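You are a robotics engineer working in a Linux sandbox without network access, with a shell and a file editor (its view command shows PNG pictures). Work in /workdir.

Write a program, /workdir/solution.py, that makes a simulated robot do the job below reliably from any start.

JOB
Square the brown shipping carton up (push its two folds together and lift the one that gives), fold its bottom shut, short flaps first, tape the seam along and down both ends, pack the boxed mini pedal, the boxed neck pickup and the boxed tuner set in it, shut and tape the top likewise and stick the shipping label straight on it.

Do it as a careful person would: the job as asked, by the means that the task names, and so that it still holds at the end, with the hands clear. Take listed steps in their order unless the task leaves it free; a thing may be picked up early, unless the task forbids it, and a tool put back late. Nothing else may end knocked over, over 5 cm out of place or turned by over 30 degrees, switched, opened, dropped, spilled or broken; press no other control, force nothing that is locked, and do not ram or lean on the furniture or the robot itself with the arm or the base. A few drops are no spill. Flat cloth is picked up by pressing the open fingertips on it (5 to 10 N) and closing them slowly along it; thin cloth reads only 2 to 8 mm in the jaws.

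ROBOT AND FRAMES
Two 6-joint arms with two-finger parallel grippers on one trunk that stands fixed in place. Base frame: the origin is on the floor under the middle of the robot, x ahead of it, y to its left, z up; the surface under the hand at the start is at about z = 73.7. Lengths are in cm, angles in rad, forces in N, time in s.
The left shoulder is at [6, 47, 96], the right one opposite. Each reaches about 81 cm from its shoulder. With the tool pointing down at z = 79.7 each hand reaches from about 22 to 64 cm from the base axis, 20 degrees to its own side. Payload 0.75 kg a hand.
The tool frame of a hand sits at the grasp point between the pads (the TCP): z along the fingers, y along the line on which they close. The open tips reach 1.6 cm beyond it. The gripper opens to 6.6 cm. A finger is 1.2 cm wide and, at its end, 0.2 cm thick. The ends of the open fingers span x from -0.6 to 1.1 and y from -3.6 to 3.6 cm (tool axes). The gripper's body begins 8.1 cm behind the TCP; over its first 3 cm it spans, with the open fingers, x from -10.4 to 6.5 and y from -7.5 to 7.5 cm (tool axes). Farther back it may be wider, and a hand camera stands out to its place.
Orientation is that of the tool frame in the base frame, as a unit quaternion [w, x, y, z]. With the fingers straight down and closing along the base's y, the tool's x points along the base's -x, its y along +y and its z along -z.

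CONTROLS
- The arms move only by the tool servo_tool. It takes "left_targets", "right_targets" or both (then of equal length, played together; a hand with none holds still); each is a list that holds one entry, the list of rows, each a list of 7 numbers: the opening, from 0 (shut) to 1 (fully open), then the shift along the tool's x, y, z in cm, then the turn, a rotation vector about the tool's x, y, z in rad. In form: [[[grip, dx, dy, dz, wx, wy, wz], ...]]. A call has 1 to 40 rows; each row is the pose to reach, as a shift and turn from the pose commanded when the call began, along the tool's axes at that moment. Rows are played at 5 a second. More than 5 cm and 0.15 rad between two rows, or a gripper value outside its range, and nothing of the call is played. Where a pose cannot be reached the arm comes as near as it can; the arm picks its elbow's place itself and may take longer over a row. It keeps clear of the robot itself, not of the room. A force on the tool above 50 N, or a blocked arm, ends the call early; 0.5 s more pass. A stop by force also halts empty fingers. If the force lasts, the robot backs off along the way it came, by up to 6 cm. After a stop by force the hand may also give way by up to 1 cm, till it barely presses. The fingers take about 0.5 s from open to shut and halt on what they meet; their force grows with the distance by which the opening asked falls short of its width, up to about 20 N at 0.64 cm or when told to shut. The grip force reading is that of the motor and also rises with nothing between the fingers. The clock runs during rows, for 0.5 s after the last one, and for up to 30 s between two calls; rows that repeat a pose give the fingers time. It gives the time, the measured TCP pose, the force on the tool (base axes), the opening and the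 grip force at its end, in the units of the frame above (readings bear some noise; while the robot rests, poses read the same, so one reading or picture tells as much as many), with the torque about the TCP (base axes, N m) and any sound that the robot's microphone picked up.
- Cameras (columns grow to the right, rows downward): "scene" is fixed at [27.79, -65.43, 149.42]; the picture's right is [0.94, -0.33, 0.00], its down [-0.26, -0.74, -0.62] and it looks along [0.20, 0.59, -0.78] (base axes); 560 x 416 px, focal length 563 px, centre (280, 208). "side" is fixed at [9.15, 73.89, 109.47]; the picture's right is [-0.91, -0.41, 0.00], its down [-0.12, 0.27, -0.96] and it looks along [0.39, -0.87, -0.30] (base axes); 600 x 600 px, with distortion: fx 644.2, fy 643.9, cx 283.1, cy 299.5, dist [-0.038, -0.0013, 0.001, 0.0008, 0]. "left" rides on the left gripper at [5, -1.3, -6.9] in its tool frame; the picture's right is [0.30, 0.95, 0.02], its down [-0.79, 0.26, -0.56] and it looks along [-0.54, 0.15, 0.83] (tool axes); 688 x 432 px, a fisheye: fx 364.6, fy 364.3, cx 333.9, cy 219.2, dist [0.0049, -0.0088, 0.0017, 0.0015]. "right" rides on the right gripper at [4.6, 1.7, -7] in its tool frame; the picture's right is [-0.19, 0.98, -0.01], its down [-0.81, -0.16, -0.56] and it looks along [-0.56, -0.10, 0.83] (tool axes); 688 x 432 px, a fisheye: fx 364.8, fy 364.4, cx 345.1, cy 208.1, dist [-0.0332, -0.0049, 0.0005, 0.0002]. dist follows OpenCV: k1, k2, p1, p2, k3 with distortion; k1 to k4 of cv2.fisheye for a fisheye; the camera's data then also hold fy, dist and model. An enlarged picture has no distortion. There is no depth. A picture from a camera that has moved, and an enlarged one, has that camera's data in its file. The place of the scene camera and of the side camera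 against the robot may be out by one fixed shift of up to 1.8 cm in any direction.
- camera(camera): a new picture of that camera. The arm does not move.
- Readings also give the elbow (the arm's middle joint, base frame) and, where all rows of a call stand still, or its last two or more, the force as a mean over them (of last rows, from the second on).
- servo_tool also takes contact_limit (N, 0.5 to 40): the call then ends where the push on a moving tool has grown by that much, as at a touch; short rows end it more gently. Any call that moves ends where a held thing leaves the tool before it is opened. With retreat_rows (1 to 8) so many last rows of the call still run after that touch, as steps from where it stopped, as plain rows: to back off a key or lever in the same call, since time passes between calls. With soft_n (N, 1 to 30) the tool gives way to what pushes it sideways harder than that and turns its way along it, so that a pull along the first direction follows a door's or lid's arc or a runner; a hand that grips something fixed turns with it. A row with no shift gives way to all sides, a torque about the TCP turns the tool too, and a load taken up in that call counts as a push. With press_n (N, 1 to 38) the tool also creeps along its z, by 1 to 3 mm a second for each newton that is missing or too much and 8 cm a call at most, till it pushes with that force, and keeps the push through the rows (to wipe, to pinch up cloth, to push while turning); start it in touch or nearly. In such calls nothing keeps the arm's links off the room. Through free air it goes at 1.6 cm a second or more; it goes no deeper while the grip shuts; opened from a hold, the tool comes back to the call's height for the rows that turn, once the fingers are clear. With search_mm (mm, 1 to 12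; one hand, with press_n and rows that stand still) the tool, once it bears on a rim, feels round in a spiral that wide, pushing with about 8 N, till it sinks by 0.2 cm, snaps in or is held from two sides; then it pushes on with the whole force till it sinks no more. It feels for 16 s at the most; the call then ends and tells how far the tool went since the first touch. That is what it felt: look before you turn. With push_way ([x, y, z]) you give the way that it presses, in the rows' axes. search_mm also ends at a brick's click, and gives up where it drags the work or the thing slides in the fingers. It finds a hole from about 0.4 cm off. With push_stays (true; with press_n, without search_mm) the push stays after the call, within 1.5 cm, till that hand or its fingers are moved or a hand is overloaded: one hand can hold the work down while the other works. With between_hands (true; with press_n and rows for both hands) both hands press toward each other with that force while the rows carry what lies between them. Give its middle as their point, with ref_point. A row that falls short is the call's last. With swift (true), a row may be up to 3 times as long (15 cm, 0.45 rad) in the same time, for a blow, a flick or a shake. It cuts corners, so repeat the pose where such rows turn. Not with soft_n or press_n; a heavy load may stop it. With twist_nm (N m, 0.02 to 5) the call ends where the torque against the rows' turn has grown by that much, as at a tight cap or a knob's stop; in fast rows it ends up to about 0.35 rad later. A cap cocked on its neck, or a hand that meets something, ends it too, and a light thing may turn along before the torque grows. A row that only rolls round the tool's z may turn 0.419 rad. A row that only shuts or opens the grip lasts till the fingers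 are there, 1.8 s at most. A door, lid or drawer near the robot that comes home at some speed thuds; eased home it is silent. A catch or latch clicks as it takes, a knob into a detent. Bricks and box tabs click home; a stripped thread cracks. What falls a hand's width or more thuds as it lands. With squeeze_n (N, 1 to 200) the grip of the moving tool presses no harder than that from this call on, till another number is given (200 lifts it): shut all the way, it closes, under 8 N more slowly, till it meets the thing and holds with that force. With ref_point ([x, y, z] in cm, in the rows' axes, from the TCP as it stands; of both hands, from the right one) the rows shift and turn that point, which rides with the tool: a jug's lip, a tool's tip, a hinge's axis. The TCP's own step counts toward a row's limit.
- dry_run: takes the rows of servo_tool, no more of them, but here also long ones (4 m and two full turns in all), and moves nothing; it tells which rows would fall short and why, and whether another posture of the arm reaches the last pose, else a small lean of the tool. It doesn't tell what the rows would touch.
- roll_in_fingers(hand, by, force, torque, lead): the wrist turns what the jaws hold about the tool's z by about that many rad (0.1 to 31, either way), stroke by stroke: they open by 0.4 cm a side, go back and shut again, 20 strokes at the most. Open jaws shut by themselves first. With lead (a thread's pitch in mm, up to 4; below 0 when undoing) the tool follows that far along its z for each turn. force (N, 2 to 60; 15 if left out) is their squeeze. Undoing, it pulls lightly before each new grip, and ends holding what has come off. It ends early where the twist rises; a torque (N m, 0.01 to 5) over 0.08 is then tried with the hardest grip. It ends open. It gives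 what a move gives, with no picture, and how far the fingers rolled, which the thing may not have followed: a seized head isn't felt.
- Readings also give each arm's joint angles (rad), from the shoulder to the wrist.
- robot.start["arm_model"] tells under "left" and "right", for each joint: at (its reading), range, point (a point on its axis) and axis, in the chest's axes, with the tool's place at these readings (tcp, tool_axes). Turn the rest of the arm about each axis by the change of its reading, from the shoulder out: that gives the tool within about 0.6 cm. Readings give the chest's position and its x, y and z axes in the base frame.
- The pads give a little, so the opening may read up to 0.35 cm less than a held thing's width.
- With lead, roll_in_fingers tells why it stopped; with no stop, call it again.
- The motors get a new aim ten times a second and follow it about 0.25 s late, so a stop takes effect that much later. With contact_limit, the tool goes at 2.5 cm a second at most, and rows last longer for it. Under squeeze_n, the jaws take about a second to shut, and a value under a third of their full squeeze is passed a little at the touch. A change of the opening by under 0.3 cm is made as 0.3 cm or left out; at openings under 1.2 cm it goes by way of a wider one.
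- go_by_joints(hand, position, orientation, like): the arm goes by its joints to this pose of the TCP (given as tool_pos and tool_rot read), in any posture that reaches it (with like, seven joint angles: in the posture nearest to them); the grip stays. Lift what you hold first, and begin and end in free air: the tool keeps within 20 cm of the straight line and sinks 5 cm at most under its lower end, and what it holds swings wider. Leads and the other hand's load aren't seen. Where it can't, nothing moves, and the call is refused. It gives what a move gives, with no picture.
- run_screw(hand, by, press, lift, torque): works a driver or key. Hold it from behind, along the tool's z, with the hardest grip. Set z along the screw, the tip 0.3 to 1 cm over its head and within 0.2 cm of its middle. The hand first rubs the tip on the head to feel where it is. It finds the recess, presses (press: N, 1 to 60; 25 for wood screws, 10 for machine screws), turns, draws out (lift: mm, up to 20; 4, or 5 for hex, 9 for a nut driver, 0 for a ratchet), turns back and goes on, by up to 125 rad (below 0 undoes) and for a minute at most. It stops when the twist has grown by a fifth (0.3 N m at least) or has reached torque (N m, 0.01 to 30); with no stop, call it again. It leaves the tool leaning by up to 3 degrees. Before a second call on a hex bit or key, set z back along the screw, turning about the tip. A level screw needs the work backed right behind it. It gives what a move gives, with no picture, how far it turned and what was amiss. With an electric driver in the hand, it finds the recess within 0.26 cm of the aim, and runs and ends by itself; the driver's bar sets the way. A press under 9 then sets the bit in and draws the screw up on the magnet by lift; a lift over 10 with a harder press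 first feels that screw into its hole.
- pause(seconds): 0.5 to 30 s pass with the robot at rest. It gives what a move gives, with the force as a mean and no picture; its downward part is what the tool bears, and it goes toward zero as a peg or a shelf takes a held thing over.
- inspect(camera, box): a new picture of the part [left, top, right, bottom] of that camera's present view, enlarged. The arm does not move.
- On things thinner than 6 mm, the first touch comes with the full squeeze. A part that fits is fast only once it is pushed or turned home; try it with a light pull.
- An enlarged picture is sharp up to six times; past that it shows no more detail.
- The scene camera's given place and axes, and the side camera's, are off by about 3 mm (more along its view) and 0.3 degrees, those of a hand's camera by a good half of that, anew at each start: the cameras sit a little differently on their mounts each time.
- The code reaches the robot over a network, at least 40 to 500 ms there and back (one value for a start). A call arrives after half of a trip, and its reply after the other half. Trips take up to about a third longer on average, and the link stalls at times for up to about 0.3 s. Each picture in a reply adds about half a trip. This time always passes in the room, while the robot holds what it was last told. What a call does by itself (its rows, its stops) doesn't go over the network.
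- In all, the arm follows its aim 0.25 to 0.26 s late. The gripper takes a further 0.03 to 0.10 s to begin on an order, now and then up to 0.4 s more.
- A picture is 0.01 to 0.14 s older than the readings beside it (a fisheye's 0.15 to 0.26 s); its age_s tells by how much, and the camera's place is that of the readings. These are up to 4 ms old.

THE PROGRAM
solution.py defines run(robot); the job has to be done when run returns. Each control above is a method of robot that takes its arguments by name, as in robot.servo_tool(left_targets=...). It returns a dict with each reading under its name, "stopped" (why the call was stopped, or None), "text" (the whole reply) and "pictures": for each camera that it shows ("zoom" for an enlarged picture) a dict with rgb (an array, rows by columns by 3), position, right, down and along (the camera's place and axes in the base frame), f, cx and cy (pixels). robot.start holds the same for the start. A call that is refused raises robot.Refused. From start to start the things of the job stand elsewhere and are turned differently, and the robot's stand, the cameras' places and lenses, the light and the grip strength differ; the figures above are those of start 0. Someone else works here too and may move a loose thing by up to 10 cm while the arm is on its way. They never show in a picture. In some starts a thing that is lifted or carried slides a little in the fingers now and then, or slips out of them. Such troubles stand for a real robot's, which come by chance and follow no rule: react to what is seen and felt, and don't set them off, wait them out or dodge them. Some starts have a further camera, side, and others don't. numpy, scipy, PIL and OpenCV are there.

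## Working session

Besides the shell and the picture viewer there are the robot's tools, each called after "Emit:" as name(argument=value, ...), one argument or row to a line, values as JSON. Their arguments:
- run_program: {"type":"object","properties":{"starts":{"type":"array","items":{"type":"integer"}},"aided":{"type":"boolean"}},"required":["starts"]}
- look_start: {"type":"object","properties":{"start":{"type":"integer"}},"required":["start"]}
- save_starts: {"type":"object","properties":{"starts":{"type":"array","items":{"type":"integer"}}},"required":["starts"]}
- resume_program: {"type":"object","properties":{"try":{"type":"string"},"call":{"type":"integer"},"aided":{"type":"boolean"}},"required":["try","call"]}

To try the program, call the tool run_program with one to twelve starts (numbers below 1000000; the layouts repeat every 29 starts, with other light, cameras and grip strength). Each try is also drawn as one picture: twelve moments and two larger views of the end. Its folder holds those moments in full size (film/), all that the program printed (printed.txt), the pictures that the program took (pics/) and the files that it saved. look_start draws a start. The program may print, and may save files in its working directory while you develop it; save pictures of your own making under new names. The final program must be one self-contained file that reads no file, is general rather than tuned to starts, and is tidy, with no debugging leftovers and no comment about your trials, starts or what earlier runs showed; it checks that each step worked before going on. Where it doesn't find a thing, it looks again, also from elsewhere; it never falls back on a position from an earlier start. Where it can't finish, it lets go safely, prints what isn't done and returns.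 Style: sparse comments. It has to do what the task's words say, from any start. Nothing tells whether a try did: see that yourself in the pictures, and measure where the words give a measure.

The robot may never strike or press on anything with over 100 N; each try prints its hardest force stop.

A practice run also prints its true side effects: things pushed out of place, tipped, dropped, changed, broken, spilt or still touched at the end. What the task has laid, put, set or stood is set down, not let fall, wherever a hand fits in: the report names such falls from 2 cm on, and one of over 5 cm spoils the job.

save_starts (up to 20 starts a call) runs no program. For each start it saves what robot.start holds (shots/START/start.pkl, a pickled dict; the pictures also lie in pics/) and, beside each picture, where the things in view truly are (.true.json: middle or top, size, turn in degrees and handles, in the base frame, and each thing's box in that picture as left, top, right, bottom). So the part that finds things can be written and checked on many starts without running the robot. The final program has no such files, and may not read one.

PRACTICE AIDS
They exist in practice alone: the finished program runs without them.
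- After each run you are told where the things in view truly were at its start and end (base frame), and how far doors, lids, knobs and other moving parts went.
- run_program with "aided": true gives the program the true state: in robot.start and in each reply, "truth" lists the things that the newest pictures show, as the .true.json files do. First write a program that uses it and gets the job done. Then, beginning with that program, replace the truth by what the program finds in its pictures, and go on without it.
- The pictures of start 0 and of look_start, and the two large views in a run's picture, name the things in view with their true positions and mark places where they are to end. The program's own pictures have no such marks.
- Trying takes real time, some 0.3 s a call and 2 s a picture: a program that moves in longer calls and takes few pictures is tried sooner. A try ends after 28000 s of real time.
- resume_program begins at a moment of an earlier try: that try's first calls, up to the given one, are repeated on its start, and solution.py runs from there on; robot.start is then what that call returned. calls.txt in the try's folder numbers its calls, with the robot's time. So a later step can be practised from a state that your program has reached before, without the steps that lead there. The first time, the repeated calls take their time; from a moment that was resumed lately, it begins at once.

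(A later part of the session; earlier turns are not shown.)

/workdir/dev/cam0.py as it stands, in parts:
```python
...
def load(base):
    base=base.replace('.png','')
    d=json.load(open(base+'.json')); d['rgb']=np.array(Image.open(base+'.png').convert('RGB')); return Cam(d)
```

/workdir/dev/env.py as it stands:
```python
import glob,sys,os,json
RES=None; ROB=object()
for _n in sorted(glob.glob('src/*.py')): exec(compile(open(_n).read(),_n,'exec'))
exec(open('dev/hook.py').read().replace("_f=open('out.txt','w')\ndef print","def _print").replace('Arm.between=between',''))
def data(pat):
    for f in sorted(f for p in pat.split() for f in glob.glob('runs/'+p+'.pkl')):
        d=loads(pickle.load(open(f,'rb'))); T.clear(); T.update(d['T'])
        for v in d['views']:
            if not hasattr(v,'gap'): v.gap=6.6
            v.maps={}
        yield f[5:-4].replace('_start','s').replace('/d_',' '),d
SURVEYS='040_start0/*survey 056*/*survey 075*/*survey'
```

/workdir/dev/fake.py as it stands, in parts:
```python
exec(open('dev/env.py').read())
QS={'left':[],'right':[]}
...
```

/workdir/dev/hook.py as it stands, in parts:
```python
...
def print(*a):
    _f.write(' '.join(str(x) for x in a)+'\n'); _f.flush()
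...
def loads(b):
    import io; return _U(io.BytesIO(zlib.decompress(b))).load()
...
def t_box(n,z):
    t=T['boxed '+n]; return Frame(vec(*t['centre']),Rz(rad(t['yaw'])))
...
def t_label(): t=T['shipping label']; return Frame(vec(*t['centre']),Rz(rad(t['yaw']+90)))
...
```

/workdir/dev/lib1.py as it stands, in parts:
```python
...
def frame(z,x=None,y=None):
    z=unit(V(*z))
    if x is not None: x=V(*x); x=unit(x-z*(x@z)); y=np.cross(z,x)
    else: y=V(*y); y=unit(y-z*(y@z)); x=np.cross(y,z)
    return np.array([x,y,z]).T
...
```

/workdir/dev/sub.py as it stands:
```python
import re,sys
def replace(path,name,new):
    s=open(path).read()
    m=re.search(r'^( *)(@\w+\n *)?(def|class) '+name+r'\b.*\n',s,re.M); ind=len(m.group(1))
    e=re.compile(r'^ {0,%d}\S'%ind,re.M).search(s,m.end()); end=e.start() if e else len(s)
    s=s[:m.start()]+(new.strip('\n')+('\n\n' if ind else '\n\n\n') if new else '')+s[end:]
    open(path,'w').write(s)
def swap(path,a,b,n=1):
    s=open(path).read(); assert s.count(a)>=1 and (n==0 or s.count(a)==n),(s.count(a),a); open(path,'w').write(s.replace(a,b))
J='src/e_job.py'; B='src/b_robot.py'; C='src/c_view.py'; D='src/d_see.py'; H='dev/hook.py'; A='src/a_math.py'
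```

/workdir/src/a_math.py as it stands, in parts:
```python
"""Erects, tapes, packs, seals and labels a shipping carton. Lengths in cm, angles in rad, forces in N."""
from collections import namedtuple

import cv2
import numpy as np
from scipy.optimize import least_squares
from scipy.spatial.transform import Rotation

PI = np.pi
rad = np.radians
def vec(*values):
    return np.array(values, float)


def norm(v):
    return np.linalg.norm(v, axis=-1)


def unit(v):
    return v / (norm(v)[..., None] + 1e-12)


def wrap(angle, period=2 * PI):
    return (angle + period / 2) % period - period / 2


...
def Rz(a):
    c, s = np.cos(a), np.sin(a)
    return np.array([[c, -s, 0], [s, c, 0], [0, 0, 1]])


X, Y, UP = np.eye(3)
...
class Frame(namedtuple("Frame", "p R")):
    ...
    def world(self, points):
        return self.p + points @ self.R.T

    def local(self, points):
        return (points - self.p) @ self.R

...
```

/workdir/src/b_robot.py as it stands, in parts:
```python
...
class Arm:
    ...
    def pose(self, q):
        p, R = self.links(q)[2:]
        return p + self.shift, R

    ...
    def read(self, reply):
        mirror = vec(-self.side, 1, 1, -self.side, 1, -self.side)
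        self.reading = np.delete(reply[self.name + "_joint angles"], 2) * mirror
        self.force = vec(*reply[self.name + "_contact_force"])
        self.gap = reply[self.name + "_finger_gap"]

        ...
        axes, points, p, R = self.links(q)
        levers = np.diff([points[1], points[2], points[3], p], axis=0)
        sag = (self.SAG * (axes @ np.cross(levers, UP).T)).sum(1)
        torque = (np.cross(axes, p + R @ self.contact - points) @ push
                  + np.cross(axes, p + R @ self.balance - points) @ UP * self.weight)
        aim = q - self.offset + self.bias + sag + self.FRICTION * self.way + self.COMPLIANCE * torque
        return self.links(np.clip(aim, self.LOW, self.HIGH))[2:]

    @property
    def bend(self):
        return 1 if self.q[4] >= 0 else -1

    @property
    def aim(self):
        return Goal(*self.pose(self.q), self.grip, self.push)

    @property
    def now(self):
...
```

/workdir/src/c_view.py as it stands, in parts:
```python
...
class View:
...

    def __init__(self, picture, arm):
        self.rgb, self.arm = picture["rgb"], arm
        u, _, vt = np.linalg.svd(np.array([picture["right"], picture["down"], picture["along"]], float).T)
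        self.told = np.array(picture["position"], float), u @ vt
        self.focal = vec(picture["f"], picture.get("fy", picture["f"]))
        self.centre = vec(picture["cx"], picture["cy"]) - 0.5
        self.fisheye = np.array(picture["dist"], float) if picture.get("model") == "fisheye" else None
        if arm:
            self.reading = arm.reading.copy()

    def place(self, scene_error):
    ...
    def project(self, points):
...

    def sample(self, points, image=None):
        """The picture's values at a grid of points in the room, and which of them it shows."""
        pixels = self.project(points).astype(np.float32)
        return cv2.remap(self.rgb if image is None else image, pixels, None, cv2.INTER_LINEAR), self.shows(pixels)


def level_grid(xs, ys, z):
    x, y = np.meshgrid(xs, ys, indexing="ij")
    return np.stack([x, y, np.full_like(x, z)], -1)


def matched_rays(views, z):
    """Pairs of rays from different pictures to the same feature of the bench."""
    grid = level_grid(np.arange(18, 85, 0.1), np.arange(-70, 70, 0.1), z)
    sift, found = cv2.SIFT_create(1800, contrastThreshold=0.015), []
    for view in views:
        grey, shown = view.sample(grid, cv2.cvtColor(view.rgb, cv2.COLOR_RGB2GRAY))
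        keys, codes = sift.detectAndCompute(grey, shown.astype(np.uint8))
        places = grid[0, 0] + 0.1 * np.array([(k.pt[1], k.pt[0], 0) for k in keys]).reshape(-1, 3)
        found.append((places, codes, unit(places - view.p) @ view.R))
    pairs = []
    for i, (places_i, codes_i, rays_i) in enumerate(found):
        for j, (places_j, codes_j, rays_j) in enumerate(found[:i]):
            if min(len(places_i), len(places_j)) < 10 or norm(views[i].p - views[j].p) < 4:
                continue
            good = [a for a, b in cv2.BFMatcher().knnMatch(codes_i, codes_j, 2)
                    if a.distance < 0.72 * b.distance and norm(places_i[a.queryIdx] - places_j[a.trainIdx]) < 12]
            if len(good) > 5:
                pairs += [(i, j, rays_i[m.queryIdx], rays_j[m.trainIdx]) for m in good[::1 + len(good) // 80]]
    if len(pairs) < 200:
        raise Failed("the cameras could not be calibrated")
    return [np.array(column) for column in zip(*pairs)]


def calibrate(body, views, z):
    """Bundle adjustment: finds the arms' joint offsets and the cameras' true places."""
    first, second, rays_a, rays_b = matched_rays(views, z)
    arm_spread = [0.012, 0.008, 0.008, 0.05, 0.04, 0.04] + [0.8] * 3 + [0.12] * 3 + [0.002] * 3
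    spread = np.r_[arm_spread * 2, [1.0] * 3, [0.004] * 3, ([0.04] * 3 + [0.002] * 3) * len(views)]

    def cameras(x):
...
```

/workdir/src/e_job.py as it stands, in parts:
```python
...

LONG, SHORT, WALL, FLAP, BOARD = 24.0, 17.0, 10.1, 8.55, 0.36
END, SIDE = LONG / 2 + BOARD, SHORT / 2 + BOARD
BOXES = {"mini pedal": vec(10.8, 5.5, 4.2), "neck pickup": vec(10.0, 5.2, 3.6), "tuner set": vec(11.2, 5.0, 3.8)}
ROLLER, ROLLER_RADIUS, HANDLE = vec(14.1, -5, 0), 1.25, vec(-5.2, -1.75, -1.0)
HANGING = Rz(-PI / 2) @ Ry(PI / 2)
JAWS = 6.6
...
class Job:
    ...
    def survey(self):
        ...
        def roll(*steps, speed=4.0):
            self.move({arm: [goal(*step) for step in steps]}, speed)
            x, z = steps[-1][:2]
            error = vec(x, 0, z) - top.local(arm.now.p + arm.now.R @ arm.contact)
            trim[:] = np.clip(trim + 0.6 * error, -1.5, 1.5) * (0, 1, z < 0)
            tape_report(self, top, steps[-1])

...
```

View /workdir/m.png

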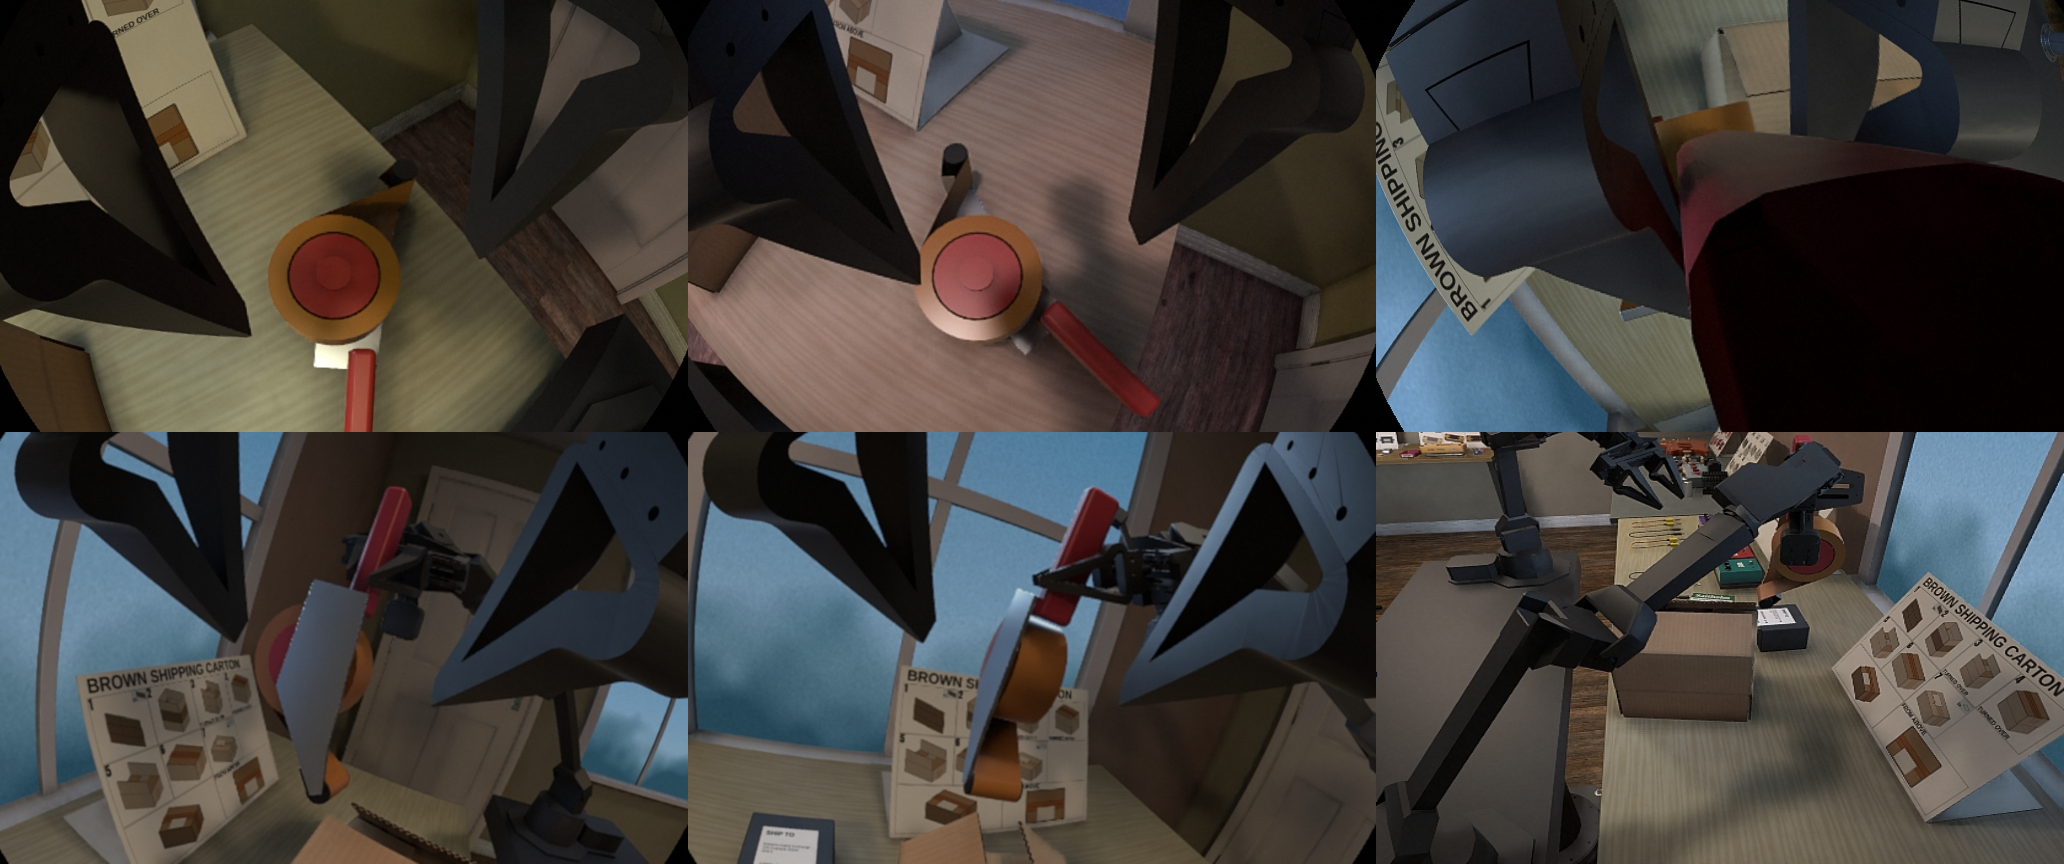

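```bash
cd /workdir && cat > /tmp/ed.py <<'E'
exec(open('dev/sub.py').read())
swap(A,'''from collections import namedtuple

import cv2
import numpy as np
from scipy.optimize import least_squares
''','''from collections import namedtuple
from copy import copy

import cv2
import numpy as np
from scipy.ndimage import map_coordinates
from scipy.optimize import least_squares, minimize
''')
swap(A,'''    @property
    def yaw(self):''','''    def then(self, other):
        return Frame(self.world(other.p), self.R @ other.R)

    def relative(self, other):
        return Frame(self.local(other.p), self.R.T @ other.R)

    @property
    def yaw(self):''')
swap(C,'''    def __init__(self, picture, arm):
        self.rgb, self.arm = picture["rgb"], arm
''','''    TINTS = {"orange": (22, 13, 0.62), "red": (355, 15, 0.42), "blue": (215, 25, 0.3), "green": (135, 32, 0.3)}

    def __init__(self, picture, arm):
        self.rgb, self.arm, self.maps = picture["rgb"], arm, {}
''')
swap(C,'''            self.reading = arm.reading.copy()
''','''            self.reading, self.gap = arm.reading.copy(), arm.gap
''')
replace(C,'shows','''
    def shows(self, points):
        """Which points lie in the picture and are not behind the camera's own fingers."""
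        pixels, (height, width) = self.project(points), self.rgb.shape[:2]
        inside = (pixels > 3).all(-1) & (pixels < [width - 4, height - 4]).all(-1)
        if not self.arm:
            return inside
        tool = Frame(*self.arm.pose(self.reading + self.arm.offset))
        eye, way, face = tool.local(self.p), (points - self.p) @ tool.R, vec(1, 0, 0.3)
        share = (1.6 - eye @ face) / np.minimum(way @ face, -1e-6)
        y, z = eye[1] + share * way[..., 1], eye[2] + share * way[..., 2]
        return inside & (norm(pixels - self.centre) < 340) & ((share > 1) | (z > 1.9) | (abs(y) < self.gap / 2 - 0.7))
''')
replace(C,'sample','''
    def sample(self, points, image=None):
        """The picture's values at a grid of points in the room, and which of them it shows."""
        pixels = self.project(points).astype(np.float32)
        return cv2.remap(self.rgb if image is None else image, pixels, None, cv2.INTER_LINEAR), self.shows(points)

    def balanced(self):
        return cv2.GaussianBlur(np.float32(self.rgb / self.arm.white), (0, 0), 0.7)

    def only(self, tint):
        """A copy that shows just the filled outlines of what has that colour."""
        hue, saturation, value = cv2.split(cv2.cvtColor(self.balanced(), cv2.COLOR_RGB2HSV))
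        if tint == "white":
            mask = (saturation < 0.16) & (value > 0.5)
        else:
            middle, spread, least = self.TINTS[tint]
            mask = (abs(wrap(hue - middle, 360)) < spread) & (saturation > least) & (value > 0.09)
        mask = cv2.morphologyEx(np.uint8(mask), cv2.MORPH_OPEN, np.ones((3, 3)))
        view = copy(self)
        view.rgb, view.maps = np.full_like(self.rgb, 100), {}
        for blob in cv2.findContours(cv2.morphologyEx(mask, cv2.MORPH_CLOSE, np.ones((9, 9))),
                                     cv2.RETR_EXTERNAL, cv2.CHAIN_APPROX_SIMPLE)[0]:
            cv2.fillConvexPoly(view.rgb, cv2.convexHull(blob), (200, 200, 200))
        return view

    def edges(self, level):
        """For twelve directions, how much more edge there is than round about, at a level of the pyramid."""
        if not self.maps:
            image = cv2.GaussianBlur(np.log(self.rgb + np.float32(14)), (0, 0), 0.8)
            image = 2.5 * image - 1.5 * image.mean(2, keepdims=True)
            gx, gy = cv2.Sobel(image, -1, 1, 0) / 8, cv2.Sobel(image, -1, 0, 1) / 8
            cos, sin = (gx * gx - gy * gy).mean(2), 2 * (gx * gy).mean(2)
            size, across = np.hypot(cos, sin)**0.5, np.arctan2(sin, cos) / 2
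            rows, columns = np.indices(size.shape, np.float32)
            beside = [cv2.remap(size, columns + s * np.cos(across), rows + s * np.sin(across), cv2.INTER_LINEAR)
                      for s in (1, -1)]
            crest = np.nonzero(size >= np.maximum(*beside))
            layers = np.zeros(size.shape + (13,), np.float32)
            off = wrap(across[crest][:, None] + PI / 2 - np.linspace(0, PI, 13), PI)
            layers[crest] = (size**2 / (size**2 + 0.03**2))[crest][:, None] * np.exp(-(off / 0.28)**2)
            for k in range(5):
                ridge = cv2.GaussianBlur(layers, (0, 0), 1.1) - cv2.blur(layers, (13, 13))
                self.maps[k] = np.int8(np.clip(360 * 2**k * ridge, -20, 100))
                layers = cv2.pyrDown(layers)
        return self.maps[level]
''')
swap(C,'''def level_grid(''','''def white_point(views):
    pixels = np.concatenate([view.rgb[::3, ::3].reshape(-1, 3) for view in views])
    return pixels[pixels.min(1) >= np.percentile(pixels.min(1), 99.7)].mean(0)


def level_grid(''')
swap(C,'return self.maps[level]\n\ndef','return self.maps[level]\n\n\ndef')
swap('dev/env.py',"        yield f","""        if not hasattr(d['views'][0].arm,'white'):
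            k=f.split('/')[1]; k=k if glob.glob('runs/'+k+'/*survey.pkl') else sorted(glob.glob('runs/*_'+k[4:]+'/*survey.pkl'))[-1].split('/')[1]
            if k not in WH: sv=loads(pickle.load(open(glob.glob('runs/'+k+'/*survey.pkl')[0],'rb')))['views']; WH[k]={c:white_point([v for v in sv if v.arm and v.arm.name==c]) for c in('left','right')}
            for v in d['views']:
                if v.arm: v.arm.white=WH[k][v.arm.name]
        yield f""")
open('dev/env.py','a').write('''WH={}
def draw(v,shape=None,h=300):
    im=cv2.resize(v.rgb,None,fx=2,fy=2)
    if shape is not None:
        P=shape.points(); ok=v.shows(P)&~shape.hides(P,v.p)
        for x,y in v.project(P[ok]): cv2.circle(im,(int(2*x+1),int(2*y+1)),3,(0,255,255),-1)
    return cv2.resize(im[::-1,::-1] if v.arm else im,(int(h*1.6),h),interpolation=cv2.INTER_AREA)
def sheet(ims,c=3):
    ims=ims+[0*ims[0]]*(-len(ims)%c); cv2.imwrite('m.png',np.vstack([np.hstack(ims[i:i+c]) for i in range(0,len(ims),c)])[...,::-1])
''')
swap(J,'''LONG, SHORT, WALL, FLAP, BOARD = 24.0, 17.0, 10.1, 8.55, 0.36
END, SIDE = LONG / 2 + BOARD, SHORT / 2 + BOARD
BOXES = {"mini pedal": vec(10.8, 5.5, 4.2), "neck pickup": vec(10.0, 5.2, 3.6), "tuner set": vec(11.2, 5.0, 3.8)}
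ROLLER, ROLLER_RADIUS, HANDLE = vec(14.1, -5, 0), 1.25, vec(-5.2, -1.75, -1.0)
''','')
open(D,'w').write('''# ---------------------------------------------------------------- shapes and how they are found

LONG, SHORT, WALL, FLAP, BOARD = 24.0, 17.0, 10.1, 8.55, 0.36
END, SIDE = LONG / 2 + BOARD, SHORT / 2 + BOARD
BOXES = {"mini pedal": vec(10.8, 5.5, 4.2), "neck pickup": vec(10.0, 5.2, 3.6), "tuner set": vec(11.2, 5.0, 3.8)}
BOX_TINTS = {"mini pedal": "orange", "neck pickup": "blue", "tuner set": "green"}
LABEL, FEEDER = vec(11.4, 7.6, 0), vec(11.8, 12, 7.5)
ROLLER, ROLLER_RADIUS, HANDLE = vec(14.1, -5, 0), 1.25, vec(-5.2, -1.75, -1.0)


class Shape(namedtuple("Shape", "lines panels")):
    """Edges, each with its two ends, and the parallelograms that can hide them, each with its four corners."""

    def placed(self, frame):
        return Shape(frame.world(self.lines), frame.world(self.panels))

    def points(self, slide=0.0):
        shares = (np.arange(10) + 0.5 + slide)[:, None, None] / 10
        return (self.lines[:, 0] + shares * (self.lines[:, 1] - self.lines[:, 0])).reshape(-1, 3)

    def hides(self, points, eye):
        corner, a, b = self.panels[:, 0], self.panels[:, 1] - self.panels[:, 0], self.panels[:, 3] - self.panels[:, 0]
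        axes = np.linalg.inv(np.stack([a, b, np.cross(a, b)], 1))
        start, end = (eye - corner)[:, None] @ axes, (points + 0.4 * unit(eye - points) - corner[:, None]) @ axes
        share = start[..., 2:] / (start[..., 2:] - end[..., 2:] + 1e-12)
        crossing = np.concatenate([(start + share * (end - start))[..., :2], share], -1)
        return ((crossing > 0) & (crossing < 1)).all(-1).any(0)


def ring(corners):
    return np.stack([corners, np.roll(corners, -1, -2)], -2).reshape(-1, 2, 3)


def panelled(*panels):
    return Shape(ring(np.array(panels, float)), np.array(panels, float))


def rectangle(x0, x1, y0, y1, z=0.0):
    return np.array([(x1, y0, z), (x1, y1, z), (x0, y1, z), (x0, y0, z)], float)


def circle(x, y, z, radius, sides=14):
    return np.array([vec(x, y, z) + Rz(a) @ X * radius * (1 + 3.3 / sides**2) for a in np.arange(sides) * 2 * PI / sides])


def box_shape(size):
    foot, top = (rectangle(-0.5, 0.5, -0.5, 0.5, z) * size for z in (-0.5, 0.5))
    return panelled(foot, top, *[(a, b, c, d) for (a, b), (d, c) in zip(ring(foot), ring(top))])


def carton_shape(rim, skew, flaps):
    """Walls up to the rim, and flaps folded in by so many degrees: the far, the left, the near and the right one."""
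    foot = rectangle(0.08 - END, END - 0.08, 0.08 - SIDE, SIDE - 0.08)
    foot = foot * (1, np.cos(skew), 0) + np.outer(foot[:, 1], X) * np.sin(skew)
    panels = []
    for (a, b), hinge, angle in zip(ring(foot), (rim - BOARD, rim) * 2, rad(flaps)):
        c, d, along = b + hinge * UP, a + hinge * UP, unit(b - a)
        flap = FLAP * (np.cos(angle) * UP + np.sin(angle) * np.cross(UP, along))
        panels += [(a, b, c, d), (d + 0.3 * along, c - 0.3 * along, c - 0.3 * along + flap, d + 0.3 * along + flap)]
    return panelled(*panels)


FLAT_SHAPE = panelled(rectangle(-13.6, 13.6, -29.2, 12.2, 0.6))
LABEL_SHAPE = panelled(rectangle(-0.5, 0.5, -0.5, 0.5) * LABEL)


def matcher(views, shape, blur):
    """A function that tells how well the shape's points, moved a little, lie on edges in the pictures."""
    points, ahead, terms = shape.points(), shape.points(0.1), []
    for view in views:
        seen = view.shows(points) & ~shape.hides(points, view.p)
        if seen.any():
            along = 10 * (view.project(ahead[seen]) - view.project(points[seen]))
            level = int(np.clip(np.log2(blur * view.focal[0] / norm(points[seen] - view.p).mean()), 0, 4))
            terms.append((view, seen, level, np.arctan2(along[:, 1], along[:, 0]) % PI * 12 / PI, norm(along)))
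    total = 100 * (60 + sum(term[-1].sum() for term in terms))

    def score(moved):
        gathered = np.zeros(moved.shape[:-2])
        for view, seen, level, direction, length in terms:
            pixels = view.project(moved[..., seen, :]) / 2**level
            where = np.broadcast_arrays(pixels[..., 1], pixels[..., 0], direction)
            gathered = gathered + map_coordinates(view.edges(level), where, float, order=1) @ length
        return gathered / total

    return score


def support(views, shape, blur=0.2):
    return matcher(views, shape, blur)(shape.points())


def refine(views, model, start, spread, blurs=(0.8, 0.4, 0.2, 0.1)):
    """Moves the model's values, each of which may be out by about its spread, till its edges fit best."""
    x = np.zeros(len(start))
    for blur in blurs:
        score = matcher(views, model(start + x * spread), blur)
        x = blur * minimize(lambda u: 0.003 * blur**2 * u @ u - score(model(start + blur * u * spread).points()),
                            x / blur, method="L-BFGS-B", bounds=[(u - 2.5, u + 2.5) for u in x / blur],
                            options={"eps": 0.03, "maxiter": 12, "maxls": 5, "ftol": 1e-4}).x
    return start + x * spread


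def locate(views, model, starts, spread, reach):
    """Slides the model by its first two values from each start; gives the best fit and its support."""
    steps = np.arange(-reach, reach + 0.1, 0.8)
    shifts, found = level_grid(steps, steps, 0.0).reshape(-1, 3)[:, :2], []
    for start in starts:
        shape, slides = model(start), np.eye(len(start))[:2]
        ways = np.array([model(start + slide).lines[0, 0] - shape.lines[0, 0] for slide in slides])
        scores = matcher(views, shape, 0.9)(shape.points() + (shifts @ ways)[:, None])
        found.append((scores.max(), start + shifts[scores.argmax()] @ slides))
    found.sort(key=lambda entry: -entry[0])
    fits = [refine(views, model, values, vec(*spread)) for _, values in found[:3]]
    return max(((values, support(views, model(values))) for values in fits), key=lambda fit: fit[1])


def patches(views, z, size, count=3):
    """Where, at a height, most of the one-colour pictures show that colour."""
    grid = level_grid(np.arange(16, 82, 0.5), np.arange(-70, 62, 0.5), z)
    samples = [view.sample(grid, view.rgb[..., 0]) for view in views]
    votes = sum((image > 150) & shown for image, shown in samples) / (1.0 + sum(shown for _, shown in samples))
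    votes = cv2.GaussianBlur(votes, (0, 0), size) - cv2.GaussianBlur(votes, (0, 0), 3 * size)
    places = []
    while len(places) < count and votes.max() > 0.08:
        places.append(grid[np.unravel_index(votes.argmax(), votes.shape)])
        votes[norm(grid - places[-1]) < 7] = 0
    return places


''')
E
python3 /tmp/ed.py; cat > /tmp/q.py <<'E'
exec(open('dev/env.py').read())
for n,d in data(SURVEYS):
    z=d['table']; V=[v for v in d['views'] if v.arm]; o=[]; t0=time.time()
    for k,s in list(BOXES.items())+[('label',LABEL)]:
        sh=box_shape(s) if s[2] else LABEL_SHAPE; h=s[2]/2 or 7.5; tr=t_box(k,0) if s[2] else t_label()
        M=[v.only(BOX_TINTS.get(k,'white')) for v in V if v.arm.name=='left']
        model=lambda p:sh.placed(Frame(vec(p[0],p[1],p[3]+h),Rz(p[2])))
        R=[]
        for c in patches(M,74+h+s[2]/2,4):
            p,sc=locate(M,model,[vec(*c[:2],a,74) for a in np.arange(0,PI,.2)],(1,1,.2,1),1.6); p=refine(V,model,p,vec(1,1,.2,1),(.2,.1)); R.append((sc*support(V,model(p)),sc,p))
        R.sort(key=lambda r:-r[0]); p=R[0][2]
        o.append('%5.2f %5.2f %4.1f %5.2f (%.2f %.2f/%.2f)'%(*(p[:2]-tr.p[:2]),np.degrees(wrap(p[2]-tr.yaw,PI)),p[3]-z,R[0][1],R[0][0],R[1][0] if R[1:] else 0))
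    print(n[:6],*o,round(time.time()-t0),flush=True)
E
python3 /tmp/q.py
```

```text
040s0   0.23 -0.35 -0.1 -0.34 (0.25 0.12/0.00)  0.27 -0.31 -0.1 -0.27 (0.24 0.11/0.01)  0.28 -0.24  0.3 -0.24 (0.25 0.11/0.04)  0.13 -0.21  0.1 -0.09 (0.28 0.13/0.00) 7
056s14 -0.20  0.10  0.1 -0.13 (0.15 0.06/0.00) -0.20  0.07  0.3 -0.14 (0.28 0.12/0.01) -0.26  0.07 -0.6 -0.10 (0.09 0.04/0.04) -0.24  0.09 -0.2  0.15 (0.27 0.13/0.03) 7
056s16  0.29  0.15  0.1 -0.32 (0.29 0.12/0.00)  0.41  0.19 -0.5 -0.24 (0.27 0.12/0.00)  0.38  0.13 -0.1 -0.19 (0.13 0.06/0.01)  0.72  0.74 -9.2 -0.20 (0.16 0.01/0.01) 7
056s17 -0.02  0.18  0.0  0.08 (0.24 0.10/0.01)  0.02  0.19  0.6  0.27 (0.16 0.05/0.00)  0.02  0.19  0.3  0.11 (0.13 0.06/0.00) -31.09 21.45 -36.9 -0.66 (0.07 0.00/0.00) 6
056s2  -0.20 -0.00 -0.5  0.10 (0.21 0.08/0.00) -0.21 -0.05  0.1  0.04 (0.16 0.07/0.00) -2.17  0.66  0.0  0.05 (0.16 0.03/0.02) -0.31 -0.05 -0.1  0.19 (0.16 0.06/0.03) 7
056s7  -0.03 -0.13  0.3 -0.11 (0.34 0.15/0.01) -0.03 -0.15  0.1 -0.07 (0.21 0.10/0.00) -1.95 -0.85  0.3 -0.07 (0.16 0.03/0.00)  0.02 -0.18 -0.6  0.04 (0.32 0.14/0.06) 7
075s1   0.05  0.45  0.4  0.11 (0.15 0.07/0.00)  0.09  0.42  0.4  0.14 (0.16 0.07/0.00)  0.07  0.40  0.3  0.09 (0.12 0.04/0.04) -0.08  0.46  0.0  0.27 (0.25 0.09/0.00) 7
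075s10  1.67 -65.61  6.5 -1.24 (0.08 0.00/0.00)  0.22 -2.47  0.3  0.03 (0.17 0.04/0.00)  0.74  1.65  0.5  0.01 (0.14 0.02/0.00)  0.19 -0.28  0.5  0.11 (0.23 0.10/0.04) 6
075s3  -0.04  0.18 -0.2  0.05 (0.17 0.08/0.01) -0.04  0.18  0.3  0.02 (0.17 0.07/0.03) -0.03  0.21 -0.2  0.03 (0.11 0.04/0.01) -1.01 -2.35 89.7  0.11 (0.20 0.04/0.01) 8
075s4   0.11  0.25 -0.4  0.05 (0.20 0.09/0.01)  0.08  0.29 -0.6  0.00 (0.11 0.05/0.01)  0.01  0.33 -0.9 -0.01 (0.10 0.04/0.01)  0.04  0.24 -0.2  0.14 (0.15 0.06/0.00) 7
075s5   0.04  0.08 -0.0 -0.06 (0.16 0.05/0.01)  0.03 -0.03  0.4 -0.15 (0.18 0.08/0.01)  0.04 -0.03 -0.3 -0.11 (0.15 0.06/0.00) -27.10 -4.83 -84.9 -0.03 (0.04 0.00/-0.00) 7
075s6   0.02 -0.29  0.2 -0.22 (0.21 0.09/0.01)  0.08 -0.23 -0.5 -0.29 (0.22 0.09/0.00)  0.10 -0.28  0.1 -0.28 (0.16 0.07/0.00) -0.08 -0.22  0.2 -0.16 (0.17 0.06/0.01) 7
075s8   0.14  0.18  0.2 -0.15 (0.24 0.10/0.00)  0.14  0.20  0.2 -0.26 (0.18 0.08/0.00)  0.14  0.12 -0.3 -0.20 (0.25 0.11/0.00)  0.03  0.03 -0.0  0.07 (0.18 0.06/0.02) 7
075s9  -5.94 -76.24 22.8  0.04 (0.16 0.01/0.00)  0.29  0.36 -0.2 -1.58 (0.09 0.01/-0.00)  0.10 -0.06 -0.0 -0.02 (0.09 0.04/0.01) -0.12 -0.09 -0.1  0.25 (0.33 0.13/0.03) 6
```

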